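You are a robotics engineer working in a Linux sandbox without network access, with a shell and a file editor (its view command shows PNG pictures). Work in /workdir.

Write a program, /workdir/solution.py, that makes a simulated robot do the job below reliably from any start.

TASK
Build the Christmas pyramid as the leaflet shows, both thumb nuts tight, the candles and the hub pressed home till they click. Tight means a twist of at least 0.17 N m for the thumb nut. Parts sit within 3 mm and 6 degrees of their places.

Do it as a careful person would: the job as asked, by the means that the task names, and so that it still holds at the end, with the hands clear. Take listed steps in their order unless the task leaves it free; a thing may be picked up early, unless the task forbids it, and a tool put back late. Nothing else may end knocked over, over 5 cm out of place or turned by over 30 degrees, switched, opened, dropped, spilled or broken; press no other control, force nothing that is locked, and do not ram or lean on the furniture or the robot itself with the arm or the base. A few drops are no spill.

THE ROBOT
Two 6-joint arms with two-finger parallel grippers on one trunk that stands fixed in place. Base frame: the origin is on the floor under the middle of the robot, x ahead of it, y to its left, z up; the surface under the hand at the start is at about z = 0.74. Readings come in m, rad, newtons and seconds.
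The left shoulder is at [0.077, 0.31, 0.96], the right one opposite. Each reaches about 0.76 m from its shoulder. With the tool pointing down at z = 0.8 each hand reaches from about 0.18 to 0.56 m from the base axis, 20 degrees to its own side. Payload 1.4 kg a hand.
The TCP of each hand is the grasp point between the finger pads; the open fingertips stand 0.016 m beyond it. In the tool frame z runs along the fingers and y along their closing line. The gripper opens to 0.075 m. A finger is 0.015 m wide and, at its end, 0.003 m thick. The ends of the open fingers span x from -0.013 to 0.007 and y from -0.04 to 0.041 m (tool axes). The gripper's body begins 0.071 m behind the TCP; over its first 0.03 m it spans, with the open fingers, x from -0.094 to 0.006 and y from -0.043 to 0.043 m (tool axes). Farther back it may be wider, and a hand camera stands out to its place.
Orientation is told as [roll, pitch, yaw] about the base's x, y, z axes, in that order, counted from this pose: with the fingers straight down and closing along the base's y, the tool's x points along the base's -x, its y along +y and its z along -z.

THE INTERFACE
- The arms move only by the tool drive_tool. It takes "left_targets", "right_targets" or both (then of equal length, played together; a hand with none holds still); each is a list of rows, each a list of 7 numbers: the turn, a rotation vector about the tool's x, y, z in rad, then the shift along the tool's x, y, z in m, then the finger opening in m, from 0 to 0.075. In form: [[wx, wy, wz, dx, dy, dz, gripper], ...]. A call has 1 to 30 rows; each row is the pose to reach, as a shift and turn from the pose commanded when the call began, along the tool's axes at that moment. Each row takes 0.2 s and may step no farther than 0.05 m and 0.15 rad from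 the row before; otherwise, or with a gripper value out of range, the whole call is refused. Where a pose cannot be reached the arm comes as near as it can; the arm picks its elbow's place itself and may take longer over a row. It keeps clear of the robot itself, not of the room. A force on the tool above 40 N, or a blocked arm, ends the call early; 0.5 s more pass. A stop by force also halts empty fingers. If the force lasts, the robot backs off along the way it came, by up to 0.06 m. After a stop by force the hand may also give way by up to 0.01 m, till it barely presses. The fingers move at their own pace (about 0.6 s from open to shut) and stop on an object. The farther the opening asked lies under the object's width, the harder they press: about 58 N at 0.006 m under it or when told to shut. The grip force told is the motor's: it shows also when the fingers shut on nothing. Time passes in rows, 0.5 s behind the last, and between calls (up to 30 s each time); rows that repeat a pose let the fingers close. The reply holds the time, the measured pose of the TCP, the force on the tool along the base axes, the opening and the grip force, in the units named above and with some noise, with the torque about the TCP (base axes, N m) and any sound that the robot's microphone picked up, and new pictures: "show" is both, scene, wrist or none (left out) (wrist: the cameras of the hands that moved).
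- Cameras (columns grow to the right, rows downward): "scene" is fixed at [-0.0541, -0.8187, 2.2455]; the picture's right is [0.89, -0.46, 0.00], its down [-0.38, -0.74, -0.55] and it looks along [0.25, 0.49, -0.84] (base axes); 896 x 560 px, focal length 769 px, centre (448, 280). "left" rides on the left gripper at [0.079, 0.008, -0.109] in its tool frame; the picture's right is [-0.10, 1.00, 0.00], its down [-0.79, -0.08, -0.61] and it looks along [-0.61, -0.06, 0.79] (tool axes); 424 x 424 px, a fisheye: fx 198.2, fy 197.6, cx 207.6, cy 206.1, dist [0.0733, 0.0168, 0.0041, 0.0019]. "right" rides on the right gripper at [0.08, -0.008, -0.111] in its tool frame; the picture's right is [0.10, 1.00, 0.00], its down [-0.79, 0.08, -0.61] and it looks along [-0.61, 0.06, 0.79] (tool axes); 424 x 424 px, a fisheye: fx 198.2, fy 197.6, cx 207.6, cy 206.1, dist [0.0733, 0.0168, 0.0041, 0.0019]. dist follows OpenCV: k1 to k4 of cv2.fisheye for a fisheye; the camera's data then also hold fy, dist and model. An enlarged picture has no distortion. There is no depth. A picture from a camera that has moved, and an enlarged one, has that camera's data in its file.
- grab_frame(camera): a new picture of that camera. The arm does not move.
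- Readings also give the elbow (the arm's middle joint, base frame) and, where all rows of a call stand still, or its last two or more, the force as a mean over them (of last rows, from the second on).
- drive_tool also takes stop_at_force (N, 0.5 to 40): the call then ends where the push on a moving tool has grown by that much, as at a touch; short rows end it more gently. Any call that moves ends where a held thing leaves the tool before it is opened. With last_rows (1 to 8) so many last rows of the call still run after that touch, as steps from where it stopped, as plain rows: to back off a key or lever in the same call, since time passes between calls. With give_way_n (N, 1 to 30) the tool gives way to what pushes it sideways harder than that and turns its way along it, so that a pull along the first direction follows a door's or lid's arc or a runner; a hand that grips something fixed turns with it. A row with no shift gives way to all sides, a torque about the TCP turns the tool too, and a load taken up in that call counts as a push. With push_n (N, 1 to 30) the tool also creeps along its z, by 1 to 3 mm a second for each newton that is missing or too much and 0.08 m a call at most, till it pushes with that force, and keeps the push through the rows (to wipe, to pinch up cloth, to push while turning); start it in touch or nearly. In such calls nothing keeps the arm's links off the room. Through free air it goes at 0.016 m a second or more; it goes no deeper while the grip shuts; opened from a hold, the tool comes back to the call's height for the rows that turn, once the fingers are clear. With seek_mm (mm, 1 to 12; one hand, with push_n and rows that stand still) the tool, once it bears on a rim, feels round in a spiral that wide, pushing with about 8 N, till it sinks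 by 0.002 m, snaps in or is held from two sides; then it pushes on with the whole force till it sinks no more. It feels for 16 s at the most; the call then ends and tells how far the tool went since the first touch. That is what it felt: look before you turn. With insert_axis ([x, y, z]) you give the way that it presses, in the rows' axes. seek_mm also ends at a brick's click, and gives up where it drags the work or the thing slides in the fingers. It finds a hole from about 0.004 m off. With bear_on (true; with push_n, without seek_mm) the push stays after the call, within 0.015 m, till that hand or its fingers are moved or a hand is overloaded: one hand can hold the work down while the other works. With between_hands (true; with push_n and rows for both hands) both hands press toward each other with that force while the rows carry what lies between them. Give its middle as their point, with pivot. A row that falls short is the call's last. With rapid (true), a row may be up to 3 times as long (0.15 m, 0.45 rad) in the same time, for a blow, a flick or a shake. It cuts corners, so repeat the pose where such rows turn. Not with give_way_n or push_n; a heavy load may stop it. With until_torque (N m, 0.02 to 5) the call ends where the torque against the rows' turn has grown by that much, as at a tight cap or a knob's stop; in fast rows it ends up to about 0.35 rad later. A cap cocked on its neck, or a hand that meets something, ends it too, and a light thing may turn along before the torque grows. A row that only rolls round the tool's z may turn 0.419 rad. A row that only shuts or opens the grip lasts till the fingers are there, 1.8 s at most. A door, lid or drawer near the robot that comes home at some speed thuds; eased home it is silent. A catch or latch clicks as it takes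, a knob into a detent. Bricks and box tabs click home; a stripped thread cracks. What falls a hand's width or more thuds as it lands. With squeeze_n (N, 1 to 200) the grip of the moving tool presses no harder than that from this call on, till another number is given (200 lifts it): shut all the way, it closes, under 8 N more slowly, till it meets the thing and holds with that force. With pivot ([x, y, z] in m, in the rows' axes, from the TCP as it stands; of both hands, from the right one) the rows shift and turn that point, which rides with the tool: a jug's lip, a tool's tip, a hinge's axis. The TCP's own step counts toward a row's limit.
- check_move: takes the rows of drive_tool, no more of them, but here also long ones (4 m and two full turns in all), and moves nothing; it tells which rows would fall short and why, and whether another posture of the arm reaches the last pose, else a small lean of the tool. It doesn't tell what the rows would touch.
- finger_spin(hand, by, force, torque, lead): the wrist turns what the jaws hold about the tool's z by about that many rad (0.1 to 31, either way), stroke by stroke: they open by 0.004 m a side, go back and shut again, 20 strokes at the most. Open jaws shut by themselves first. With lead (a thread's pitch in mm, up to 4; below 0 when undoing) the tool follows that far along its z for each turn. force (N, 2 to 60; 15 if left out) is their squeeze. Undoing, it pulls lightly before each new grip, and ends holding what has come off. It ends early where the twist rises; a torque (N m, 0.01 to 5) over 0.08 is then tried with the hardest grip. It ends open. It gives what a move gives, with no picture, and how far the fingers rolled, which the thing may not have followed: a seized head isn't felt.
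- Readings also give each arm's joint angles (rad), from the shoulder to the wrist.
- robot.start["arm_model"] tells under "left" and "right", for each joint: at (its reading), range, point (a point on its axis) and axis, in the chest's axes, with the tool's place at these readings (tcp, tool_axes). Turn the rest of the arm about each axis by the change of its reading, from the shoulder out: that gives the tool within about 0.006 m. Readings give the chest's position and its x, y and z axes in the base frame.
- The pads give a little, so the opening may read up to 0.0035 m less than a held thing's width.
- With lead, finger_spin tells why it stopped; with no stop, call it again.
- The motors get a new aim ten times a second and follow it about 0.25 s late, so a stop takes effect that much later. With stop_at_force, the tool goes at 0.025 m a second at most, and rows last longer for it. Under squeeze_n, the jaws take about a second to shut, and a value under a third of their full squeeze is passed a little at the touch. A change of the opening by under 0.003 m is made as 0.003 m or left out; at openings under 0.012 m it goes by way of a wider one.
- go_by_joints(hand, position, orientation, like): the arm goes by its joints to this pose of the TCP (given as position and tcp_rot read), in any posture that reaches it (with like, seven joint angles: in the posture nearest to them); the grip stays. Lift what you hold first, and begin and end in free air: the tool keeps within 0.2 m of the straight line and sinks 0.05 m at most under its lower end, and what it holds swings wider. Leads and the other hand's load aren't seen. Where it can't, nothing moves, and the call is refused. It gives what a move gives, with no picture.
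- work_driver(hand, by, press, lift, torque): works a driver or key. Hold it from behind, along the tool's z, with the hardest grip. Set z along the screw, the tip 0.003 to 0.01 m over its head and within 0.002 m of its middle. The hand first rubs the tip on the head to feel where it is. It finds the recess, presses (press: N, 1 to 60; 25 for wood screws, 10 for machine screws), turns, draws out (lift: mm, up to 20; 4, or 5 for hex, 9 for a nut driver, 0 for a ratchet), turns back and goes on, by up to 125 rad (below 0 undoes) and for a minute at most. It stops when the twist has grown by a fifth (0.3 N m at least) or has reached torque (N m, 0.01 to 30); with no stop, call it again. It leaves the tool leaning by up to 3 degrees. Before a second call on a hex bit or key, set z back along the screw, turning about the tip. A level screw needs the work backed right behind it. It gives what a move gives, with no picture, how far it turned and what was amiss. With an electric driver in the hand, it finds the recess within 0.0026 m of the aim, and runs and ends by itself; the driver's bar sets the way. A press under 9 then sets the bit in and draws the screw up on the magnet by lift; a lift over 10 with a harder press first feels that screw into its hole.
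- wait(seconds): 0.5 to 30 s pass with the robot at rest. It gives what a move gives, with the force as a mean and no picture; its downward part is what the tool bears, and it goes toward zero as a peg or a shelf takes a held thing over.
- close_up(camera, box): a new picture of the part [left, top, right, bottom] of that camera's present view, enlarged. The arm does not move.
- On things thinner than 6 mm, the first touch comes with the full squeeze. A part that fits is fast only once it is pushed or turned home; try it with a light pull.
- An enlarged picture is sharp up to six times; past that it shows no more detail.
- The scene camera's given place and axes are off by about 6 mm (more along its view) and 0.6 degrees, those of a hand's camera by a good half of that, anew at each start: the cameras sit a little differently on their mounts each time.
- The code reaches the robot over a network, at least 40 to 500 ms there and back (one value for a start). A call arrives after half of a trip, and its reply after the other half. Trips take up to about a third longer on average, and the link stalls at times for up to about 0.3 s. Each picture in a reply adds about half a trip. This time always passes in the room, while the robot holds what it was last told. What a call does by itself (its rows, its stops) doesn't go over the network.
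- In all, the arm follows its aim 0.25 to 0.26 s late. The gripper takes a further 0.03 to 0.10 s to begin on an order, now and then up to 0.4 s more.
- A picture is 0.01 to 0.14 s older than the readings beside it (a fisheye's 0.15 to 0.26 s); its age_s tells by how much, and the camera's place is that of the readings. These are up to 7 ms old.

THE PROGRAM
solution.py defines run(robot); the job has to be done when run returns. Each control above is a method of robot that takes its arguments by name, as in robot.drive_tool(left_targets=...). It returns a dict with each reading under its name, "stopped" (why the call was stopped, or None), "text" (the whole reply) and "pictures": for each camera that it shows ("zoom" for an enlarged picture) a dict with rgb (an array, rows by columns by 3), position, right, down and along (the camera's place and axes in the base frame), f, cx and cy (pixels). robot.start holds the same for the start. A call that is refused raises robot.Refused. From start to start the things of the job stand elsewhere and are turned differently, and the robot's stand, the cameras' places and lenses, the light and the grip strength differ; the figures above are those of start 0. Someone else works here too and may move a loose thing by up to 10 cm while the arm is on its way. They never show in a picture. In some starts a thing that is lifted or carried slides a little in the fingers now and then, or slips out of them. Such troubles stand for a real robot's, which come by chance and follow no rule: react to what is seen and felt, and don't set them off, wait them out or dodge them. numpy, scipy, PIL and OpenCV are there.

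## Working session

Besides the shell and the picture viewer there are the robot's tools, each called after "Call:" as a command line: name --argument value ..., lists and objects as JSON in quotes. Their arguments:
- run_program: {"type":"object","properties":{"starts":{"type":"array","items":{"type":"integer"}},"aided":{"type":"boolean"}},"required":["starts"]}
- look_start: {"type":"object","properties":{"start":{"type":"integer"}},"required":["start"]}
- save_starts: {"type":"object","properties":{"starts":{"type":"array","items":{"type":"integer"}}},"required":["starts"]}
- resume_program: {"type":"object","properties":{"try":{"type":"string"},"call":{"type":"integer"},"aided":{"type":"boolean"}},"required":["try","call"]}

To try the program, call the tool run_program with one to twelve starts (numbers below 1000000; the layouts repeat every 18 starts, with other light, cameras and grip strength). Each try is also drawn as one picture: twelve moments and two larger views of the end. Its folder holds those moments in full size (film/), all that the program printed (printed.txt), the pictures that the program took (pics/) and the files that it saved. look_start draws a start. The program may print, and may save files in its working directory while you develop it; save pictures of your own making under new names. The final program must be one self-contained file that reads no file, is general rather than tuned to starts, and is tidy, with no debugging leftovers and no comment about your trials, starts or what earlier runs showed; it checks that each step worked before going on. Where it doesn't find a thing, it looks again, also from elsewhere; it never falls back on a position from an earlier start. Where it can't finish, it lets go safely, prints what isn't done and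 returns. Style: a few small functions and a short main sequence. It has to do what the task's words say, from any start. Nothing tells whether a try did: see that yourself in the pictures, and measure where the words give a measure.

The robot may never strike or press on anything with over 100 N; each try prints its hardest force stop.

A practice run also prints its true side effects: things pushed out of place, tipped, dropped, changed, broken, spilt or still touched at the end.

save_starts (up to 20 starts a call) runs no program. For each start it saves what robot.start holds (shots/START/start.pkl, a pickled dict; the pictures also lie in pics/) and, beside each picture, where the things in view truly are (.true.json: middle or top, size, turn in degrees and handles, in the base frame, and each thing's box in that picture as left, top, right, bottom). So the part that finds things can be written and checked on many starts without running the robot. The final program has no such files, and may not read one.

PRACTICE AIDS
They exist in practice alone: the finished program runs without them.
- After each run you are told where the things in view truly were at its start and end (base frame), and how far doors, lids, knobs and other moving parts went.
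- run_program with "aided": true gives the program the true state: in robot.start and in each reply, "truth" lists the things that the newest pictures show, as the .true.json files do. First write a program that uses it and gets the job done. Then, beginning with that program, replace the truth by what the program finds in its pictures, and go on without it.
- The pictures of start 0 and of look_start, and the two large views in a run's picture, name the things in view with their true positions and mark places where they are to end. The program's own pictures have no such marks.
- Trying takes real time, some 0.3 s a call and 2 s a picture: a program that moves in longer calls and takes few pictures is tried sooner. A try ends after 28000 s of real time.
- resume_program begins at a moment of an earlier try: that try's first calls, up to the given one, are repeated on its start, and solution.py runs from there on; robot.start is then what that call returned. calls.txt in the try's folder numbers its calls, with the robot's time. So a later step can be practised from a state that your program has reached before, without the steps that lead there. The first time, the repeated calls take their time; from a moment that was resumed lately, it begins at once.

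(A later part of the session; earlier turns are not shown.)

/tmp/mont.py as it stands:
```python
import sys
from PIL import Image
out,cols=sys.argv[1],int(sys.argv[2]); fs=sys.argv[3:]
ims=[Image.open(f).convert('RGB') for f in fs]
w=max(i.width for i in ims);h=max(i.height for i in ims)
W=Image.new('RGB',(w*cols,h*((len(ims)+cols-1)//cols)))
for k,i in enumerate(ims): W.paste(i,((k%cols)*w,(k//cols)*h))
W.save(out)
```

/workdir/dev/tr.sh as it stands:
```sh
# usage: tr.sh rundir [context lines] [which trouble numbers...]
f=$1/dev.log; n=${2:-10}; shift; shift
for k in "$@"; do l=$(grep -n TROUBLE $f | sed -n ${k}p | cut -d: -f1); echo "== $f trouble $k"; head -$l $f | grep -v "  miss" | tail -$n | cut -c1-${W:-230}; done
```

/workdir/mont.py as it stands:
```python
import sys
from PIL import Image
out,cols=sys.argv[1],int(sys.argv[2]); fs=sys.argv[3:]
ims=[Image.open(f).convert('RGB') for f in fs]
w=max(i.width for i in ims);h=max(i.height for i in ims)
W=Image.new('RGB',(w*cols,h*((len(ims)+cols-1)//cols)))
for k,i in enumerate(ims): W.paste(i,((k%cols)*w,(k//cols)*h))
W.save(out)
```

```bash
cd /workdir/runs; grep -v "  miss" 036_start83/dev.log | awk '$1>=280' | grep -v "  drive" | cut -c1-250 | head -150
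```

```text
280 see v056 base 0.70/115 s1.0 d0.6/0.1 | turn 0.80/175 s1.0 d0.1/0.1 | colu 0.82/91 s1.4 d0.3/0.2 | cand 0.81/65 s1.0 d0.2/0.3 | cand 0.80/51 s0.4 d0.1/0.2 | colu 0.85/90 s1.3 d0.3/1.2
280 JUDGE column (0.3 -1.3 0.3 mm | 1.2 -0.0 0.3 deg) True
280 LEFT column True False
280 SAVED call 193 column
280 plan bar left 1.43 (50.0 0.0 14.0 mm | 180.0 -0.0 0.0 deg) 
280 travel left 3 [4. 4.]
288 see v057 bar 0.90/127 s1.7 d1.0/0.3
290 see v058 bar 0.83/116 s1.0 d0.5/0.2
292 grasp error (0.4 -1.7 0.9 mm | 0.5 0.2 -0.0 deg)
295 TROUBLE the left hand was stopped: stopped in row 6 (left hand): the held thing left the tool; the commanded pose is now the measured one 
301 travel left 0 [4. 4.]
308 see v059 fing 0.91/66 s1.4 d0.2/0.1 | fing 0.77/67 s2.4 d0.3/0.1
308 see v060 fing 0.88/49 s3.0 d0.3/0.2 | fing 0.82/47 s3.1 d0.1/0.2
309 see v061 fing 0.93/51 s1.6 d0.4/0.0 | fing 0.89/55 s1.2 d0.3/0.0
309 see v062 fing 0.23/55 s0.7 d0.1/0.0 | fing 0.25/55 s0.6 d0.0/0.0
311 see v063 fing 0.80/66 s4.0 d0.6/0.2 | fing 0.90/64 s3.3 d0.7/0.1
311 see v064 fing 0.82/52 s3.9 d0.5/0.2 | fing 0.85/51 s3.9 d0.2/0.2
314 see v065 fing 0.90/51 s2.8 d0.8/0.1 | fing 0.91/50 s1.9 d0.4/0.1
314 see v066 fing 0.72/76 s5.5 d0.6/0.2 | fing 0.72/73 s3.9 d0.5/0.1
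314 travel left 0 [4. 4.]
317 travel left 0 [4. 4.]
321 travel left 0 [4. 4.]
326 travel left 0 [4. 4.]
330 travel left 0 [4. 4.]
334 travel left 0 [4. 4.]
338 travel left 0 [4. 4.]
344 travel right 0 [4. 4.]
347 travel right 0 [4. 4.]
351 travel right 0 [4. 4.]
356 travel right 0 [4. 4.]
361 travel right 0 [4. 4.]
365 travel right 0 [4. 4.]
369 travel right 0 [4. 4.]
374 ACCEPT True base 0.90 [359.17 -20.87 802.18] [0. 0. 1.] 0.90/0
374 ACCEPT True board 0.87 [458.52 213.7  747.83] [0. 0. 1.] 0.87/0
374 ACCEPT True board 0.82 [ 478.05 -276.38  747.81] [ 0. -0.  1.] 0.82/0
374 ACCEPT True leaflet 0.77 [773.82  -6.4  871.65] [ 0.03 -0.    1.  ] 0.77/1
374 spin -45.00000000000002 0.67
374 spin -30.00000000000003 0.78
374 spin -15.000000000000043 0.78
374 spin 0.0 0.78
374 spin 14.999999999999998 0.78
374 spin 29.999999999999993 0.77
374 spin 45.0 0.62
374 spin 60.00000000000001 0.47
374 recheck turntable 0.78 [0.83 0.78 0.74 0.8  0.8  0.75 0.8  0.8 ]
374 ACCEPT True hub 0.76 [ 593.22 -356.19  780.9 ] [0. 0. 1.] 0.78/0 0.78/0
374 recheck column 0.72 [0.72 0.68 0.73 0.76 0.76 0.8  0.79 0.72]
374 recheck column 0.75 [0.75 0.75 0.78 0.79 0.73 0.74 0.74 0.78]
374 place bar [382.1  232.67 765.09] [4.11 3.83 3.2 ] 0.83/177 0.82/177 0.87/176 0.82/1 0.82/1
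374 ACCEPT True bar 0.87 [388.23 198.67 762.12] [-0.06  0.   -1.  ] 0.83/177 0.82/177 0.87/176 0.82/1 0.82/1
374 ACCEPT True nut 0.81 [ 569.7  -284.8   768.75] [ 0.03 -0.01  1.  ] 0.84/2 0.84/2
374 ACCEPT True nut 0.69 [ 588.07 -151.09  752.68] [-0.01  0.02  1.  ] 0.74/24 0.71/1
374 ACCEPT True vane 0.73 [ 433.79 -325.64  762.17] [ 0.01 -0.    1.  ] 0.74/6 0.75/0
374 ACCEPT True vane 0.69 [ 444.28 -222.82  762.27] [ 0.04 -0.01  1.  ] 0.71/2 0.71/2
374 ACCEPT True vane 0.77 [ 337.2  -335.88  762.18] [0.01 0.01 1.  ] 0.80/1 0.79/1
374 ACCEPT True vane 0.73 [ 512.42 -229.89  762.29] [ 0.04 -0.01  1.  ] 0.78/4 0.75/0
374 ACCEPT True vane 0.70 [ 501.68 -332.2   762.33] [ 0.04 -0.01  1.  ] 0.75/5 0.73/2
374 ACCEPT True vane 0.70 [ 376.38 -215.75  762.17] [ 0.01 -0.    1.  ] 0.72/1 0.73/0
374 recheck candle 0.82 [0.86 0.84 0.89 0.82 0.86 0.84 0.67 0.76]
374 recheck candle 0.77 [0.82 0.84 0.82 0.75 0.78 0.72 0.66 0.59]
374 SAVED call 268 stock
374 plan bar left 1.09 (-3.9 -0.0 -14.5 mm | 23.5 0.0 178.5 deg) 
374 travel left 0 [4. 4.]
386 see v067 bar 0.90/134 s2.6 d1.2/1.5
388 see v068 bar 0.86/140 s1.9 d1.1/0.6
390 grasp error (-0.7 -0.6 0.0 mm | 0.2 -0.1 0.0 deg)
393 see v069 bar 0.86/115 s1.1 d0.7/0.6
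393 in hand (0.2 -0.0 -0.3 mm | -0.4 -0.2 0.2 deg)
393 put cost 0.8306442239792624
393 put bar [ 0.    0.97 -0.26  1.   -0.01 -0.01 -0.01 -0.26 -0.97]
393 travel left 1 [4. 4.]
397 see v070 base 0.75/106 s1.8 d1.7/0.5 | turn 0.83/73 s1.2 d0.3/0.8 | colu 0.77/81 s0.9 d0.3/0.3 | colu 0.74/18 s0.9 d0.3/0.3 | cand 0.80/66 s1.1 d0.3/0.3 | cand 0.84/68 s0.9 d0.1/0.2 | bar 0.89/93 s1.1 d0.1/0.3
398 see v071 base 0.78/105 s1.5 d0.6/0.1 | turn 0.85/79 s0.5 d0.1/0.1 | colu 0.78/73 s0.8 d0.2/0.1 | colu 0.72/28 s1.5 d0.3/0.0 | cand 0.78/71 s0.6 d0.1/0.2 | cand 0.85/60 s1.1 d0.2/0.5 | bar 0.87/94 s0.7 d0.0/0.1
398 hover [-0.7   0.77  2.85]
400 PECK bar 0.0 [ 0.04  0.12 -7.4 ]
402 see v072 base 0.71/124 s1.0 d0.4/0.1 | turn 0.76/85 s0.7 d0.1/0.1 | colu 0.74/57 s1.4 d0.3/0.3 | colu 0.70/13 s1.1 d0.2/0.2 | cand 0.76/74 s0.5 d0.1/0.1 | cand 0.86/77 s0.5 d0.1/0.7 | bar 0.85/90 s0.6 d0.1/0.1
402 hover [-0.43  0.71  5.34]
405 PECK bar 0.0 [ 0.14  0.54 -7.38]
406 see v073 base 0.72/112 s1.1 d0.6/0.1 | turn 0.76/95 s0.9 d0.2/0.1 | colu 0.76/52 s0.7 d0.2/0.1 | cand 0.76/75 s0.2 d0.1/0.1 | cand 0.83/76 s0.8 d0.1/0.8 | bar 0.84/98 s0.5 d0.0/0.0
406 lowered (-0.5 -0.3 -12.4 mm | -0.2 -0.0 -0.1 deg)
407 see v074 base 0.76/132 s1.5 d0.6/0.1 | turn 0.77/101 s1.2 d0.3/0.1 | colu 0.82/45 s1.8 d0.3/0.0 | cand 0.75/82 s0.8 d0.1/0.1 | cand 0.86/76 s1.2 d0.2/0.9 | bar 0.83/86 s0.8 d0.1/0.1
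407 lowered (-0.8 0.4 -0.0 mm | -0.2 -0.0 -0.1 deg)
411 see v075 base 0.76/142 s1.0 d0.6/0.1 | turn 0.82/134 s1.2 d0.2/0.1 | colu 0.83/43 s1.5 d0.3/0.0 | colu 0.75/14 s3.0 d0.5/0.5 | cand 0.77/77 s1.1 d0.2/0.7 | cand 0.85/73 s1.1 d0.1/0.2 | bar 0.88/101 s0.5 d0.2/0.4
411 JUDGE bar (-0.7 0.5 0.2 mm | -0.0 -0.4 -0.0 deg) True
411 LEFT bar True False
411 SAVED call 291 bar
411 travel left 0 [4. 4.]
417 travel right 0 [4. 4.]
423 travel right 0 [4. 4.]
429 ACCEPT True nut 0.74 [ 585.63 -151.02  752.29] [0.16 0.99 0.  ] 0.45/125 0.45/90 0.48/55 0.44/135 0.46/90 0.54/34 0.29/125 0.42/90 0.50/55 0.47/135 0.49/90 0.43/45 0.38/180 0.44/0 0.46/135 0.74/90 0.49/45 0.49/125 0.41/90 0.43/55 0.47/135 0.44/90
429 see v076 
429 see v077 
429 plan nut right 6.84 (-9.8 -6.8 10.9 mm | 40.3 87.6 94.9 deg) True
444 travel right 0 [4. 4.]
447 see v078 nut 0.68/121 s1.0 d0.9/1.2
449 see v079 nut 0.62/123 s1.7 d1.3/0.1
451 grasp error (-0.6 -0.4 -0.4 mm | -0.0 -0.2 0.2 deg)
453 see v080 nut 0.38/138 s1.4 d0.8/1.0
453 TROUBLE the nut is not seen where it should be 
456 SET DOWN nut 0.1 [-0.86  0.51 -0.05  0.19  0.21 -0.96 -0.48 -0.83 -0.28  0.4  -0.51  0.76]
456 travel right 1 [4. 4.]
468 travel right 0 [4. 4.]
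474 see v081 fing 0.90/65 s1.2 d0.2/0.1 | fing 0.78/68 s2.0 d0.2/0.1
474 see v082 fing 0.88/48 s3.0 d0.3/0.1 | fing 0.82/45 s3.0 d0.2/0.2
475 see v083 fing 0.92/57 s10.5 d3.3/0.1 | fing 0.82/61 s11.0 d3.4/0.0
475 see v084 fing 0.27/47 s0.9 d0.1/0.0 | fing 0.15/49 s0.3 d0.0/0.0
477 see v085 fing 0.80/67 s3.2 d0.4/0.0 | fing 0.90/64 s3.1 d0.5/0.1
477 see v086 fing 0.81/51 s3.5 d0.4/0.2 | fing 0.85/51 s3.6 d0.2/0.2
479 see v087 fing 0.86/49 s11.7 d3.7/0.1 | fing 0.88/51 s11.5 d3.6/0.1
479 see v088 fing 0.25/68 s1.1 d0.1/0.0 | fing 0.23/63 s0.3 d0.0/0.0
479 travel left 0 [4. 4.]
482 travel left 0 [4. 4.]
486 travel left 0 [4. 4.]
491 travel left 0 [4. 4.]
495 travel left 0 [4. 4.]
499 travel left 0 [4. 4.]
503 travel left 0 [4. 4.]
508 travel right 0 [4. 4.]
511 travel right 0 [4. 4.]
516 travel right 0 [4. 4.]
521 travel right 0 [4. 4.]
525 travel right 0 [4. 4.]
529 travel right 0 [4. 4.]
533 travel right 0 [4. 4.]
539 ACCEPT True base 0.89 [358.96 -20.84 802.16] [0. 0. 1.] 0.89/0
539 ACCEPT True board 0.87 [458.67 213.07 747.45] [0. 0. 1.] 0.87/0
539 ACCEPT True board 0.86 [ 477.36 -276.81  747.45] [0. 0. 1.] 0.86/0
539 ACCEPT True leaflet 0.76 [772.31  -7.08 872.56] [0.03 0.   1.  ] 0.76/2
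539 spin -45.00000000000002 0.60
539 spin -30.00000000000003 0.71
539 spin -15.000000000000043 0.74
539 spin 0.0 0.75
539 spin 14.999999999999998 0.75
539 spin 29.999999999999993 0.74
539 spin 45.0 0.57
539 spin 60.00000000000001 0.50
539 recheck turntable 0.75 [0.78 0.76 0.75 0.78 0.77 0.74 0.76 0.76]
539 ACCEPT True hub 0.78 [ 591.1  -356.05  780.82] [0. 0. 1.] 0.80/0 0.80/0
539 recheck column 0.70 [0.69 0.7  0.69 0.7  0.76 0.77 0.76 0.74]
539 recheck column 0.74 [0.72 0.78 0.79 0.69 0.8  0.78 0.77 0.81]
539 recheck bar 0.82 [0.88 0.86 0.87 0.84 0.73 0.77 0.83 0.79]
539 ACCEPT True nut 0.82 [ 567.72 -284.92  768.74] [ 0.03 -0.    1.  ] 0.84/2 0.84/2
539 ACCEPT False nut 0.62 [ 388.28 -521.13  753.85] [-0.48 -0.83 -0.28] 0.35/93 0.64/0
539 place nut [570.64 151.31 756.1 ] [-0.39 -0.57 -0.46 -0.38] 0.63/73 0.31/74 0.31/76 0.52/125 0.63/6 0.65/5
539 place nut [429.75 253.98 756.05] [-0.56 -0.56 -0.73 -0.86] 0.00/76 0.00/89 0.00/92 0.44/173 0.22/0 0.81/2
539 ACCEPT True nut 0.84 [428.73 253.96 746.33] [-0.04  0.    1.  ] 0.00/76 0.00/89 0.00/92 0.44/173 0.22/0 0.81/2
539 ACCEPT True vane 0.73 [ 433.45 -324.94  762.39] [ 0.03 -0.    1.  ] 0.77/6 0.76/1
539 ACCEPT True vane 0.70 [ 443.58 -222.89  762.42] [ 0.07 -0.01  1.  ] 0.75/5 0.71/0
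539 ACCEPT True vane 0.79 [ 337.66 -335.65  762.14] [ 0. -0.  1.] 0.82/0 0.81/0
```

```bash
cd /workdir/runs/036_start83; python3 /workdir/mont.py /tmp/m.png 3 v076.jpg v077.jpg v078.jpg v079.jpg v080.jpg v083.jpg; grep -v "  miss" dev.log | awk '$1>=429 && $1<=479' | cut -c1-220 | grep drive;  grep -v "  miss" dev.log | awk '$1>539' | grep -v "  drive" | grep -v "travel\|spin\|recheck\|fing\|vane\|board\|leaflet" | cut -c1-250 | head -90
```

```text
429   drive r 25  at [ 546.2 -160.7  814.9] aim-at [-0.1  -1.29  7.71] F [5.4, 1.5, -0.8] w 75.0 0.0 
444   drive r 2  at [ 545.9 -161.2  815.2] aim-at [1.27 0.29 0.76] F [-2.9, -0.6, 1.0] w 37.2 0.1 
447   drive r 12  at [ 554.6 -152.1  786.4] aim-at [-3.03 -0.19 -7.55] F [0.3, 0.3, 2.0] w 37.2 0.0 
449   drive r 5  at [ 569.3 -152.5  772.5] aim-at [ 0.11 -0.65 -5.14] F [-9.2, -2.0, 2.9] w 37.2 0.1 
451   drive r 5  at [ 577.8 -152.4  760.6] aim-at [ 3.91 -1.39 -3.16] F [-4.5, -0.5, 2.3] w 37.2 0.1 
451   drive r 2 {'squeeze_n': 40} at [ 577.8 -152.1  760.7] aim-at [ 1.18 -0.36  0.92] F [-0.6, 0.5, 0.4] w 25.3 35.8 
453   drive r 7  at [ 577.9 -152.   788.5] aim-at [ 5.28  1.03 14.42] F [0.3, 0.3, -3.7] w 25.3 35.8 
454   drive r 2 {'squeeze_n': 40} at [ 577.6 -151.2  788.6] aim-at [ 1.46 -0.87  1.29] F [0.3, 0.1, 0.9] w 25.3 35.8 
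456   drive r 7  at [ 577.5 -152.5  815.8] aim-at [ 4.55  1.49 14.54] F [1.9, 0.5, -3.1] w 25.3 35.2 
462   drive r 28  at [ 387.  -514.9  805.5] aim-at [-3.22 -1.54 -4.86] F [-0.9, 0.3, 0.7] w 25.3 35.5 
465   drive r 9  at [ 387.6 -513.1  766.5] aim-at [-2.04  0.27 -5.17] F [0.9, -1.0, 1.5] w 25.3 35.7 
466   drive r 2  at [ 387.5 -513.6  766.9] aim-at [ 1.21 -0.17  0.8 ] F [0.3, 0.1, 1.0] w 34.3 0.2 
468   drive r 7  at [ 399.3 -494.1  793.5] aim-at [5.69 1.35 8.66] F [-1.0, -0.5, -2.6] w 34.3 0.1 
473   drive r 22  at [ 255.6 -422.6  988.5] aim-at [-5.01  2.3   2.51] F [3.4, -1.0, 1.6] w 34.3 0.2 
474   drive l 2  at [256.8 418.  989.8] aim-at [1.34 1.34 1.36] F [-2.2, -0.8, -0.3] w 75.0 0.1 
475   drive l 2  at [256.9 417.9 989.9] aim-at [0.04 0.34 0.66] F [1.8, 2.2, 0.5] w 48.2 0.0 
477   drive r 2  at [ 255.7 -422.5  988.4] aim-at [ 0.05 -0.44  1.08] F [-1.1, 0.2, -1.7] w 74.9 0.0 
479   drive r 2  at [ 256.  -422.5  988.5] aim-at [-0.15 -0.34  0.89] F [-0.4, 0.5, -0.2] w 26.0 0.1 
557 ACCEPT True nut 0.88 [ 566.3  -284.57  768.54] [0. 0. 1.] 0.53/125 0.52/82 0.56/58 0.49/135 0.51/90 0.55/45 0.47/125 0.53/89 0.49/55 0.48/135 0.41/90 0.50/45 0.40/180 0.86/0 0.46/135 0.42/90 0.53/45 0.49/125 0.50/90 0.44/55 0.53/135 0.50/90 0.62/
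557 see v089 
557 see v090 
557 plan nut right 0.56 (-2.8 -4.8 22.5 mm | -76.4 132.3 20.5 deg) 
563 see v091 nut 0.87/126 s1.6 d1.7/0.6
565 see v092 nut 0.84/116 s0.7 d0.6/0.6
567 grasp error (0.6 0.5 -1.1 mm | -0.2 0.1 -0.2 deg)
570 see v093 nut 0.82/85 s0.2 d0.2/0.1
570 in hand (-0.3 0.1 1.5 mm | 0.2 -0.2 0.3 deg)
570 put cost 0.5469856926079831
570 put nut [-0.62 -0.61 -0.49 -0.7   0.71 -0.    0.35  0.34 -0.87]
574 see v094 base 0.88/57 s3.0 d3.1/0.6 | turn 0.82/180 s1.4 d0.4/0.4 | colu 0.86/47 s3.0 d0.9/0.5 | colu 0.78/53 s3.2 d0.9/0.7 | bar 0.82/132 s4.4 d1.3/1.8 | cand 0.81/36 s0.6 d0.1/0.5 | nut 0.86/89 s0.7 d0.2/0.1
575 see v095 base 0.86/71 s2.8 d1.3/0.2 | turn 0.79/193 s1.9 d0.6/0.1 | colu 0.86/47 s1.7 d0.3/0.1 | colu 0.77/61 s2.2 d0.3/0.3 | bar 0.83/109 s3.0 d0.8/0.6 | cand 0.85/16 s0.4 d0.1/0.1 | nut 0.84/90 s0.7 d0.1/0.2
575 hover [0.14 0.08 3.28]
578 PECK nut 0.0 [ 2.38  1.84 -0.78]
579 see v096 base 0.86/62 s2.2 d1.4/0.3 | turn 0.80/192 s1.3 d0.3/0.1 | colu 0.87/48 s1.2 d0.1/0.7 | colu 0.79/58 s2.6 d0.4/0.6 | bar 0.83/109 s2.8 d0.8/0.4 | cand 0.81/12 s0.7 d0.1/0.0 | nut 0.84/86 s0.5 d0.2/0.2
579 hover [-0.84 -2.57  3.3 ]
582 PECK nut 0.0 [ 2.36  2.66 -0.31]
583 see v097 base 0.87/64 s4.4 d2.1/0.3 | turn 0.79/185 s1.8 d0.3/0.1 | colu 0.86/50 s1.4 d0.2/0.2 | colu 0.79/56 s1.7 d0.4/0.1 | bar 0.81/105 s2.2 d0.6/0.2 | cand 0.81/16 s0.9 d0.2/0.2 | cand 0.81/18 s0.2 d0.0/0.0 | nut 0.87/87 s0.4 d0.1/0.1
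583 hover [-1.33  1.65  4.1 ]
585 PECK nut 1.5 [ 3.18  2.53 -0.87]
587 see v098 base 0.88/63 s2.0 d0.4/0.2 | turn 0.79/190 s1.1 d0.2/0.1 | colu 0.86/46 s1.1 d0.2/0.4 | colu 0.78/63 s1.5 d0.2/0.3 | bar 0.83/102 s2.3 d0.6/0.2 | cand 0.78/16 s0.7 d0.1/0.0 | nut 0.87/87 s0.8 d0.0/0.2
587 hover [-1.2  -1.17  4.88]
589 PECK nut 1.5 [-0.18 -0.07 -5.92]
592 see v099 base 0.87/64 s1.9 d1.3/0.2 | turn 0.81/188 s1.3 d0.4/0.1 | colu 0.87/50 s0.9 d0.2/0.2 | colu 0.78/66 s1.6 d0.3/0.6 | bar 0.83/100 s2.7 d0.5/0.3 | cand 0.88/29 s1.3 d0.3/0.2 | nut 0.87/126 s1.2 d0.8/0.6
592 JUDGE nut (-0.3 -0.5 -0.1 mm | 0.2 0.4 0.4 deg) True
592 LEFT nut True False
592 SAVED call 404 nut
592 hold 0.04 [-0.    0.42 -0.91  1.   -0.01 -0.01 -0.01 -0.91 -0.42]
603 see v100 base 0.50/90 s3.9 d4.7/0.6 | turn 0.76/139 s4.3 d4.8/0.6 | colu 0.77/64 s3.9 d1.4/0.3 | colu 0.67/11 s1.3 d0.5/0.2 | nut 0.73/25 s1.8 d0.7/0.2 | cand 0.76/61 s1.3 d0.5/0.3 | cand 0.80/57 s2.7 d0.5/0.6 | bar 0.64/50 s3.0 d0.5/0.3
606 see v101 base 0.58/97 s3.4 d2.3/0.3 | turn 0.75/133 s5.1 d0.9/0.2 | colu 0.79/71 s1.7 d0.3/0.2 | colu 0.75/14 s0.2 d0.1/0.0 | nut 0.73/12 s1.7 d0.5/0.2 | cand 0.76/63 s0.7 d0.2/0.1 | cand 0.80/57 s2.9 d0.5/0.4 | bar 0.69/32 s2.7 d0.1/0.3
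607 grasp error (-1.3 1.5 -0.3 mm | -0.2 -0.2 0.0 deg)
617 see v102 base 0.77/44 s3.9 d4.2/0.7 | turn 0.78/209 s3.4 d1.7/0.4 | colu 0.73/20 s3.0 d0.6/0.5 | colu 0.78/62 s2.2 d0.4/0.3 | bar 0.81/93 s4.8 d0.9/0.1 | cand 0.79/47 s2.3 d0.5/0.6 | nut 0.82/139 s3.4 d0.8/0.9
618 see v103 base 0.82/25 s0.5 d0.6/0.4 | turn 0.76/208 s1.9 d0.5/0.5 | colu 0.70/28 s1.7 d0.3/0.4 | colu 0.78/62 s1.8 d0.1/0.6 | bar 0.81/89 s3.8 d0.7/0.2 | cand 0.78/46 s1.2 d0.2/0.1 | nut 0.77/128 s2.8 d1.0/0.5
622 TW 6 0.8 0.10 0.01 [-3.89 11.34 -9.27  5.19  9.44  7.96]
624 TW 6 1.6 0.04 -0.04 [ -3.84  12.94 -13.76   5.04  11.98  11.72]
626 TW 6 2.3 0.08 0.00 [ -2.79 -20.31  10.81 -14.49  17.57  14.94]
628 TW 6 3.1 0.07 -0.01 [ -4.39 -12.94   3.19  -8.17   7.33   8.9 ]
630 TW 6 3.9 0.08 0.00 [  6.49 -13.13   2.89  -1.38  -1.33  13.95]
631 TW 1 4.0 0.07 -0.01 [  6.04 -15.67   9.02  -8.25   7.47   7.65]
640 see v104 base 0.71/25 s2.5 d2.7/0.3 | turn 0.77/182 s3.3 d1.1/2.1 | colu 0.73/30 s1.7 d0.2/0.2 | colu 0.77/63 s1.7 d0.4/0.2 | bar 0.75/91 s3.1 d0.5/0.1 | cand 0.73/63 s1.1 d0.1/0.4 | cand 0.90/13 s0.8 d0.1/0.0 | nut 0.73/130 s3.8 d0.8/0.3
644 TW 6 4.8 0.12 0.04 [ -2.46  14.57 -11.2    3.08  10.23   9.49]
646 TW 6 5.6 0.07 -0.01 [-3.33  9.92 -6.02 -2.75 12.31 10.4 ]
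647 TW 6 6.4 0.07 -0.01 [ -2.1  -18.79  12.1  -16.73  15.43  12.87]
649 TW 6 7.2 0.05 -0.02 [ -2.52 -16.75   7.56  -9.09  14.61  14.6 ]
651 TW 6 7.9 0.11 0.03 [  5.05 -19.27  14.32  -8.53   4.96  12.72]
652 TW 1 8.1 0.05 -0.02 [  4.86 -15.63   8.75  -3.96   9.36   8.45]
660 see v105 base 0.72/23 s1.7 d2.4/0.7 | turn 0.78/201 s2.7 d1.7/0.9 | colu 0.71/30 s0.8 d0.1/0.2 | colu 0.74/64 s2.6 d0.4/0.2 | bar 0.73/88 s9.6 d0.9/0.5 | cand 0.75/59 s0.3 d0.0/0.2 | nut 0.74/133 s5.0 d1.1/0.1
665 TW 6 8.8 0.11 0.03 [ -4.68  16.53 -14.55   4.04   5.85  12.6 ]
666 TW 6 9.6 0.05 -0.02 [ -3.36  13.99 -10.98   0.69  12.54   9.22]
668 TW 6 10.4 0.09 0.01 [ -2.73 -16.42   7.19 -15.57  14.55  16.62]
670 TW 6 11.2 0.09 0.01 [ -1.95 -16.91   8.38 -13.53  10.46  13.06]
672 TW 6 12.0 0.09 0.01 [  5.34 -15.86   8.53  -7.53   4.43  17.52]
673 TW 1 12.1 0.06 -0.02 [  4.29 -14.02   8.49  -8.64   9.95   8.67]
682 see v106 base 0.68/30 s2.8 d1.9/2.0 | turn 0.75/188 s3.6 d1.2/1.3 | colu 0.73/31 s0.9 d0.1/0.1 | colu 0.77/60 s2.9 d0.6/0.2 | bar 0.76/82 s8.0 d0.8/0.4 | cand 0.74/65 s2.4 d0.3/0.5 | cand 0.89/15 s1.8 d0.1/0.1 | nut 0.72/132 s4.0 d1.1/0.2
686 TW 6 12.9 0.08 0.00 [ -4.62  17.43 -13.24   6.68   6.95   6.47]
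688 TW 6 13.6 0.08 0.00 [ -3.56  14.11 -11.52   2.47   8.31   9.79]
690 TW 6 14.4 0.06 -0.02 [ -1.68 -16.47   5.99 -17.67  12.48  12.37]
691 TW 6 15.2 0.10 0.02 [ -1.8  -16.55   7.79 -13.4   10.79  17.85]
693 TW 6 16.0 0.09 0.01 [  6.44 -11.11   2.11  -7.4    8.09  11.28]
694 TW 1 16.1 0.06 -0.02 [  7.74 -13.82   4.96  -9.44   8.85   8.33]
703 see v107 base 0.76/26 s2.1 d1.8/1.0 | turn 0.75/196 s2.5 d0.9/1.1 | colu 0.71/37 s1.9 d0.4/0.2 | colu 0.74/62 s3.2 d0.7/0.5 | bar 0.74/89 s5.8 d0.6/0.3 | cand 0.73/62 s0.9 d0.1/0.3 | cand 0.90/13 s1.2 d0.1/0.1 | nut 0.73/133 s4.2 d1.2/0.2
708 TW 6 16.9 0.06 -0.02 [ -5.62  18.34 -14.44   4.95   6.14  11.56]
709 TW 6 17.7 0.10 0.02 [-3.72 10.31 -5.15 -5.83 12.15 12.21]
711 TW 6 18.5 0.11 0.03 [ -0.45 -15.47   6.73 -16.98  16.57  15.3 ]
713 TW 6 19.2 0.08 0.00 [ -3.02 -14.67   7.27 -13.21  11.64   8.88]
715 TW 6 20.0 0.04 -0.04 [  6.21 -15.46   8.24  -6.83   8.62   9.18]
716 TW 1 20.2 0.10 0.02 [  6.14 -16.8   11.99 -11.54  12.79   9.93]
724 see v108 base 0.80/26 s2.5 d2.3/0.8 | turn 0.76/189 s3.7 d0.5/0.7 | colu 0.75/35 s3.0 d0.7/0.5 | colu 0.78/59 s3.1 d0.7/0.3 | bar 0.77/81 s5.7 d0.7/0.3 | cand 0.76/62 s1.0 d0.1/0.7 | cand 0.88/14 s2.1 d0.2/0.2 | nut 0.71/131 s3.8 d1.4/0.1
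729 TW 6 20.9 0.09 0.01 [-0.62 12.11 -5.81 -0.37 11.05 10.57]
731 TW 6 21.7 0.11 0.03 [-2.14 10.54 -6.38 -0.77 12.01  9.34]
733 TW 6 22.5 0.08 0.00 [ -3.95 -18.96   9.62 -15.67  13.83  11.75]
735 TW 6 23.3 0.06 -0.02 [ -2.74 -19.07  11.79 -15.26  11.72  12.06]
736 TW 6 24.1 0.09 0.01 [  5.48 -15.32   8.7  -10.11   4.73  16.12]
737 TW 1 24.2 0.08 0.00 [  6.47 -14.64   6.55  -6.4    9.4   11.77]
746 see v109 base 0.85/23 s1.7 d2.1/0.3 | turn 0.77/185 s1.8 d0.5/0.7 | colu 0.73/35 s1.8 d0.4/0.4 | colu 0.75/57 s2.1 d0.4/0.3 | bar 0.81/92 s3.1 d0.5/0.2 | cand 0.77/63 s0.6 d0.0/0.4 | nut 0.75/129 s3.1 d1.1/0.1
750 TW 6 25.0 0.12 0.04 [ -6.08  17.32 -10.7    5.44   4.78   4.04]
752 TW 6 25.7 0.07 -0.01 [ -4.26  15.47 -10.48   1.21   3.1   11.06]
754 TW 6 26.5 0.10 0.02 [ -4.94 -17.33   8.21 -16.07  13.45  10.63]
756 TW 6 27.3 0.05 -0.03 [ -3.2  -17.37   8.37 -12.44  12.94  13.54]
758 TW 6 28.1 0.07 -0.01 [  5.96 -17.38   9.84  -8.83   7.26  10.1 ]
758 TW 1 28.2 0.07 -0.01 [  4.67 -17.47  10.09 -11.18   8.57   9.8 ]
767 see v110 base 0.75/23 s1.3 d1.6/0.3 | turn 0.78/185 s1.4 d0.5/0.2 | colu 0.74/35 s1.8 d0.4/0.1 | colu 0.78/65 s2.7 d0.6/0.2 | bar 0.76/90 s4.6 d0.6/0.3 | cand 0.76/61 s0.8 d0.1/0.4 | cand 0.90/18 s2.5 d0.3/0.5 | nut 0.72/133 s3.1 d0.9/0.1
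771 TW 6 29.0 0.09 0.01 [ -4.1   17.02 -13.65   3.6   -4.42   7.7 ]
773 TW 6 29.8 0.13 0.05 [ -4.09  14.65 -13.04  -2.38   4.55  11.01]
775 TW 6 30.6 0.12 0.04 [ -1.83 -12.46  -0.27 -14.3   16.43  14.11]
777 TW 6 31.3 0.10 0.02 [ -4.15 -18.96  12.51 -16.89  10.87   9.83]
778 TW 6 32.1 0.07 -0.01 [  5.26 -14.31   7.26  -9.7    7.6    9.43]
779 TW 1 32.2 0.08 0.00 [  5.85 -12.94   3.05  -5.49  10.55   9.91]
788 see v111 base 0.78/23 s1.8 d1.6/0.5 | turn 0.76/182 s1.6 d0.4/0.5 | colu 0.74/34 s2.3 d0.5/0.1 | colu 0.76/57 s2.9 d0.4/0.3 | bar 0.74/86 s2.5 d0.6/0.1 | cand 0.76/66 s1.7 d0.2/0.5 | cand 0.91/19 s1.6 d0.1/0.5 | nut 0.74/136 s1.8 d0.9/0.2
```

View /tmp/m.png

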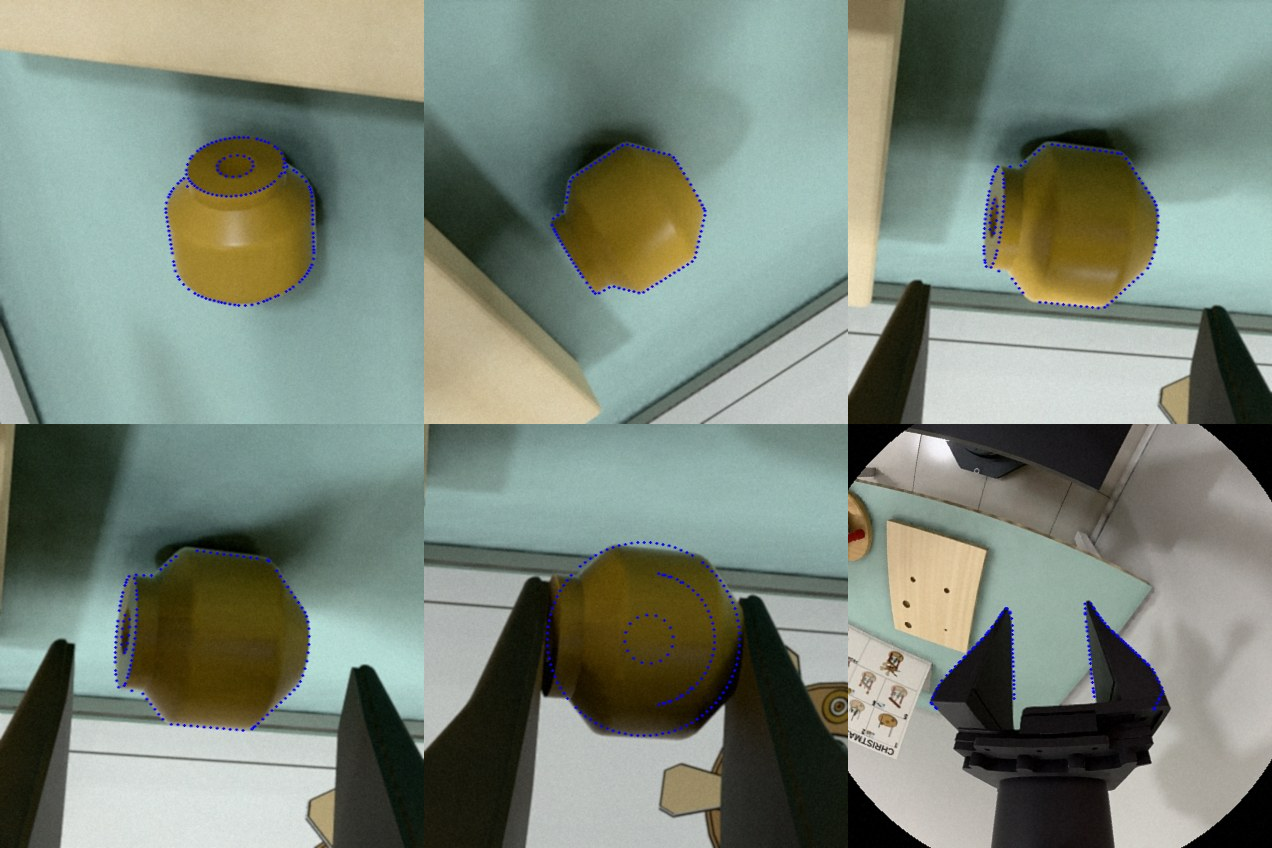

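```bash
cd /workdir/runs/036_start83; grep -v "  miss" dev.log | awk '$1>800' | grep -v "  drive\| TW " | grep -v "travel\|spin\|recheck\|fing\|vane\|board\|leaflet\|base\|hub" | cut -c1-250 | head -60; cd ..;  for s in 78; do echo == $s; W=200 bash /workdir/dev/tr.sh 036_start$s 12 1 2 3 4; done; W=200 bash /workdir/dev/tr.sh 036_start88 14 1
```

```text
861 TIGHT 0.56 0.1 41.860000000000134
870 SAVED call 583 nut
888 ACCEPT False nut 0.56 [429.26 254.13 746.46] [-0.04  0.    1.  ] 0.32/125 0.00/90 0.26/55 0.17/135 0.00/90 0.28/45 0.29/125 0.00/90 0.33/55 0.28/135 0.00/90 0.42/45 0.35/180 0.56/16 0.38/135 0.00/90 0.36/45 0.19/125 0.00/90 0.37/55 0.22/135 0.00/
888 see v115 
888 see v116 
888 TROUBLE the nut is not where it was 
961 place nut [569.18 149.18 756.57] [-0.25 -0.3  -0.31 -0.4 ] 0.00/134 0.69/163 0.65/105 0.61/76 0.69/6 0.55/3
961 place nut [504.62 149.78 756.81] [-0.22 -0.37 -0.26 -0.52] 0.43/106 0.61/73 0.55/74 0.65/31 0.34/0 0.59/6
961 place nut [431.02 174.2  755.16] [-0.48 -0.42 -0.52 -0.51] 0.00/70 0.00/90 0.00/63 0.00/63 0.68/2 0.79/2
961 ACCEPT True nut 0.82 [429.25 173.57 748.42] [-0.04  0.03  1.  ] 0.00/70 0.00/90 0.00/63 0.00/63 0.68/2 0.79/2
961 SAVED call 651 stock
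981 ACCEPT True nut 0.74 [424.23 172.69 752.08] [0.16 0.07 0.99] 0.20/125 0.00/90 0.61/39 0.15/135 0.00/90 0.61/45 0.15/125 0.00/90 0.62/53 0.42/135 0.22/90 0.38/25 0.54/156 0.74/3 0.45/135 0.20/90 0.66/41 0.41/125 0.02/90 0.25/55 0.40/135 0.20/90 0.
981 see v125 
981 see v126 
981 TROUBLE no hand can take the nut where it lies 
1062 ACCEPT True nut 0.68 [429.53 173.92 748.13] [-0.04  0.02  1.  ] 0.39/6 0.70/2
1062 SAVED call 718 stock
1078 ACCEPT True nut 0.64 [429.22 173.34 748.76] [-0.58 -0.16  0.8 ] 0.26/125 0.19/90 0.36/51 0.14/135 0.00/90 0.64/37 0.10/125 0.00/90 0.62/46 0.41/135 0.00/90 0.44/32 0.47/180 0.30/11 0.33/135 0.27/90 0.51/42 0.37/125 0.02/90 0.24/55 0.33/135 0.21/
1078 see v135 
1078 see v136 
1078 TROUBLE no hand can take the nut where it lies 
1154 ACCEPT True nut 0.64 [429.57 173.5  748.17] [-0.04  0.03  1.  ] 0.38/53 0.67/2
1154 SAVED call 785 stock
1171 ACCEPT False nut 0.59 [429.78 173.47 748.2 ] [-0.04  0.03  1.  ] 0.24/125 0.00/90 0.59/48 0.18/135 0.00/90 0.48/49 0.08/125 0.00/90 0.00/50 0.45/135 0.00/90 0.00/28 0.38/180 0.25/7 0.38/135 0.00/90 0.59/47 0.40/125 0.02/90 0.19/55 0.21/135 0.24/
1171 see v145 
1171 see v146 
1171 TROUBLE the nut is not where it was 
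== 78
== 036_start78/dev.log trouble 1
164 plan candle left 0.18 (0.0 0.0 43.0 mm | 166.3 -68.9 0.0 deg) 
164 travel left 0 [4. 4.]
168   drive l 13  at [464.3 311.9 836. ] aim-at [ 0.05  0.13 -3.91] F [-4.1, 0.1, 0.4] w 22.7 0.0 
168 see v020 cand 0.79/74 s3.3 d3.1/0.7
171   drive l 8  at [462.8 313.6 802.6] aim-at [-3.19  2.03 -7.31] F [-0.1, -0.5, 1.4] w 22.7 0.1 
171 see v021 cand 0.64/73 s1.6 d0.8/0.6
173   drive l 5  at [461.7 312.4 787.2] aim-at [-2.81 -0.02 -5.91] F [-2.8, 0.5, 2.0] w 22.7 0.1 
173 grasp error (0.4 0.5 -0.2 mm | 0.0 -0.0 0.1 deg)
174   drive l 2 {'squeeze_n': 40} at [461.4 312.2 786.8] aim-at [1.6  0.03 1.46] F [-6.9, 1.2, 0.3] w 10.9 33.3 
176   drive l 7  at [463.2 312.7 814.9] aim-at [ 3.05 -0.67 10.91] F [2.6, 0.0, -3.2] w 10.9 33.2 
176 see v022 cand 0.53/66 s1.9 d1.5/1.1
176 TROUBLE the candle is not seen where it should be 
== 036_start78/dev.log trouble 2
470 travel right 1 [4. 4.]
477   drive r 28  at [583.  -16.8 814.2] aim-at [-1.04 -1.8  -7.28] F [0.9, 1.1, 1.8] w 74.9 0.1 
477 ACCEPT True nut 0.72 [627.77  -1.6  752.73] [ 0.    0.01 -1.  ] 0.47/125 0.41/90 0.38/55 0.47/131 0.43/90 0.40/45 0.27/125 0.33/90 0.40/55 0.42/126 0.42/90 0.38/45 0.72/179 0.43/0 0.35/135 0.41/90
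477 see v076 
477 see v077 
477 plan nut left 3.19 (7.8 0.0 5.2 mm | 0.0 -45.0 0.0 deg) True
477 travel right 0 [4. 4.]
486   drive r 24  at [ 270.  -423.   986.3] aim-at [-5.03  0.92  1.86] F [4.0, -0.4, 0.9] w 74.9 0.1 
486 travel left 0 [4. 4.]
492   drive l 26  at [603.   17.7 787. ] aim-at [ 1.42 -3.82 -3.83] F [-6.2, 4.2, 1.0] w 36.0 0.2 
492 see v078 nut 0.12/137 s2.8 d4.1/0.7
492 TROUBLE the nut is not seen where it should be 
== 036_start78/dev.log trouble 3
603   drive r 2  at [ 620.6 -150.7  815.5] aim-at [ 0.79 -0.88  0.48] F [-3.9, -0.3, 0.8] w 36.7 0.0 
603 travel right 1 [4. 4.]
608   drive r 19  at [ 649.6 -139.   796.2] aim-at [-1.73 -0.43 -7.95] F [-16.4, -4.9, 0.1] w 36.7 0.2 
608 see v089 nut 0.66/145 s1.9 d2.3/0.3
610   drive r 5  at [ 659.7 -136.6  780.2] aim-at [-1.44 -1.76 -7.72] F [-15.2, -3.9, 1.5] w 36.7 0.0 
610 see v090 nut 0.61/146 s0.9 d0.6/0.5
612   drive r 5  at [ 667.8 -136.8  768.7] aim-at [-1.91 -3.19 -8.85] F [-14.5, -3.4, 2.9] w 36.7 0.1 
612 grasp error (-1.5 1.5 -1.5 mm | 0.1 -0.2 -0.2 deg)
613   drive r 2 {'squeeze_n': 40} at [ 668.1 -136.   766.9] aim-at [-0.   -0.68  1.8 ] F [9.2, 2.4, 0.0] w 26.9 32.7 
615   drive r 7  at [ 665.2 -136.   789.2] aim-at [ 5.24  0.04 18.61] F [-5.5, -0.7, -2.4] w 26.9 32.9 
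615 see v091 nut 0.33/157 s1.8 d1.6/0.7
615 TROUBLE the nut is not seen where it should be 
== 036_start78/dev.log trouble 4
1476 see v153 hub 0.75/142 s1.9 d1.1/0.3
1478   drive r 5  at [ 654.4 -187.9  790.7] aim-at [-2.24 -0.42 -7.81] F [-8.6, -1.8, 0.6] w 25.2 0.1 
1478 grasp error (1.0 1.2 -0.3 mm | -0.4 0.2 0.1 deg)
1479   drive r 2 {'squeeze_n': 40} at [ 655.  -188.6  791.6] aim-at [0.26 0.56 1.23] F [3.6, -0.7, 0.3] w 13.6 33.4 
1481   drive r 7  at [ 652.6 -189.3  819.2] aim-at [ 4.54  1.54 18.72] F [3.4, -0.2, -2.7] w 13.6 33.2 
1481 see v154 hub 0.74/129 s3.0 d1.5/3.0
1481 in hand (-0.3 0.1 0.2 mm | 0.4 -2.9 -0.7 deg)
1481 put cost 2.45207533404548
1481 put hub [ 0.24 -0.48 -0.84 -0.88 -0.47  0.01 -0.4   0.74 -0.54]
1481 travel right 1 [4. 4.]
1484   drive r 27  at [ 631.6 -153.3  862.8] aim-at [-225.4   225.28   77.74] F [-0.8, 0.1, -0.6] w 0.0 28.7 stopped in row 5 (right hand): the held thing left the tool; the commanded pose is now the 
1484 TROUBLE the right hand was stopped: stopped in row 5 (right hand): the held thing left the tool; the commanded pose is now the measured one 
== 036_start88/dev.log trouble 1
385   drive l 25  at [259.  422.9 991.3] aim-at [-3.25 -2.06  1.24] F [2.8, 1.3, 1.5] w 32.1 0.0 
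385 travel right 0 [4. 4.]
391   drive r 24  at [ 575.2 -129.7  850. ] aim-at [ 2.93  3.01 -3.13] F [-4.5, -2.8, 1.0] w 74.8 0.1 
391 travel right 0 [4. 4.]
397   drive r 25  at [ 588.2 -128.7  833.6] aim-at [ 1.55 -1.15 -4.3 ] F [-2.7, -0.4, 0.8] w 74.8 0.1 
397 ACCEPT True nut 0.85 [ 599.5  -141.19  768.55] [ 0.01 -0.    1.  ] 0.48/125 0.57/78 0.53/55 0.47/135 0.53/87 0.52/45 0.41/125 0.47/90 0.46/55 0.47/135 0.48/90 0.50/45 0.57/162 0.83/0 0.42/135 0.44
397 see v063 
397 see v064 
397 plan nut right 0.80 (-0.0 -7.8 20.8 mm | -100.8 100.8 41.8 deg) 
401   drive r 2  at [ 588.3 -128.2  834. ] aim-at [-0.13 -0.34 -0.2 ] F [0.7, 0.5, 0.3] w 35.7 0.1 
401 travel right 0 [4. 4.]
405   drive r 15  at [ 579.4 -133.5  809.9] aim-at [1.67 3.45 9.46] F [4.1, 1.1, -1.8] w 35.7 0.1 
405 see v065 nut 0.05/88 s2.7 d3.5/0.2
405 TROUBLE the nut is not seen where it should be 
```

```bash
cd /workdir/runs; python3 /workdir/mont.py /tmp/m.png 4 036_start78/v020.jpg 036_start78/v021.jpg 036_start78/v022.jpg 036_start78/v078.jpg 036_start78/v089.jpg 036_start78/v090.jpg 036_start78/v091.jpg 036_start88/v065.jpg 036_start85/v171.jpg 036_start85/v172.jpg 036_start85/v173.jpg 036_start83/v125.jpg; grep ACCEPT 036_start78/dev.log | grep nut | cut -c1-120;  grep ACCEPT 036_start88/dev.log | grep nut | cut -c1-120
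```

```text
83 ACCEPT True nut 0.76 [631.41  -2.47 753.23] [ 0.04  0.14 -0.99] 0.76/173 0.68/108 0.69/129 0.73/148 0.71/1 0.73/1
83 ACCEPT True nut 0.72 [ 668.86 -149.52  752.3 ] [ 0.79 -0.62  0.  ] 0.72/91 0.62/98 0.64/90 0.68/28 0.62/2 0.61/2
270 ACCEPT True nut 0.71 [630.8   -3.44 752.63] [ 0.02 -0.    1.  ] 0.73/155 0.73/1
270 ACCEPT True nut 0.63 [ 668.37 -150.36  752.35] [ 0.77 -0.63  0.01] 0.68/90 0.63/2
477 ACCEPT True nut 0.72 [627.77  -1.6  752.73] [ 0.    0.01 -1.  ] 0.47/125 0.41/90 0.38/55 0.47/131 0.43/90 0.40/45 0.
578 ACCEPT False nut -0.02 [627.3   -1.74 753.26] [ 0.    0.01 -1.  ] 0.01/179 0.01/0
578 ACCEPT True nut 0.67 [ 668.06 -150.35  752.31] [ 0.79 -0.62  0.01] 0.72/90 0.61/2
578 ACCEPT True nut 0.75 [656.14  93.47 752.56] [ 0.85 -0.52 -0.05] 0.68/105 0.74/176 0.75/91 0.70/15 0.69/1 0.69/1
597 ACCEPT True nut 0.69 [ 664.68 -149.15  752.32] [ 0.8 -0.6 -0. ] 0.41/125 0.46/90 0.53/55 0.43/135 0.41/90 0.51/45 0.
714 ACCEPT True nut 0.70 [657.13  93.03 752.94] [-0.04  0.04  1.  ] 0.62/108 0.72/2
714 ACCEPT True nut 0.64 [ 409.91 -422.86  748.58] [-0.03  0.06  1.  ] 0.63/110 0.67/3
731 ACCEPT True nut 0.72 [655.28  93.64 752.54] [ 0.01 -0.   -1.  ] 0.34/125 0.36/90 0.35/55 0.46/135 0.42/90 0.36/45 0.
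1126 ACCEPT True nut 0.79 [ 405.53 -421.73  752.32] [-0.92 -0.4   0.  ] 0.53/130 0.79/90 0.48/55 0.50/130 0.79/90 0.50/4
95 ACCEPT True nut 0.85 [ 601.99 -140.14  768.72] [0.03 0.01 1.  ] 0.76/84 0.74/165 0.79/130 0.74/92 0.83/1 0.83/1
95 ACCEPT True nut 0.76 [669.59 -75.93 752.7 ] [ 0.02 -0.01  1.  ] 0.68/136 0.71/93 0.73/76 0.71/85 0.74/1 0.73/1
397 ACCEPT True nut 0.85 [ 599.5  -141.19  768.55] [ 0.01 -0.    1.  ] 0.48/125 0.57/78 0.53/55 0.47/135 0.53/87 0.52/45
502 ACCEPT False nut 0.06 [ 599.3  -140.61  768.51] [ 0.01 -0.    1.  ] 0.11/0 0.08/0
502 ACCEPT True nut 0.69 [671.36 -75.56 753.53] [-0.1  -0.21  0.97] 0.74/15 0.69/1
502 ACCEPT True nut 0.87 [579.98 -86.16 768.85] [0.04 0.01 1.  ] 0.82/46 0.82/134 0.80/105 0.76/169 0.85/2 0.84/3
524 ACCEPT True nut 0.72 [668.31 -76.15 752.32] [-0.94  0.34 -0.01] 0.39/125 0.35/90 0.45/55 0.36/135 0.71/90 0.54/45 0.
907 ACCEPT True nut 0.88 [578.7  -86.76 768.58] [ 0.01 -0.    1.  ] 0.49/125 0.60/85 0.52/55 0.48/135 0.58/87 0.54/45 0.
```

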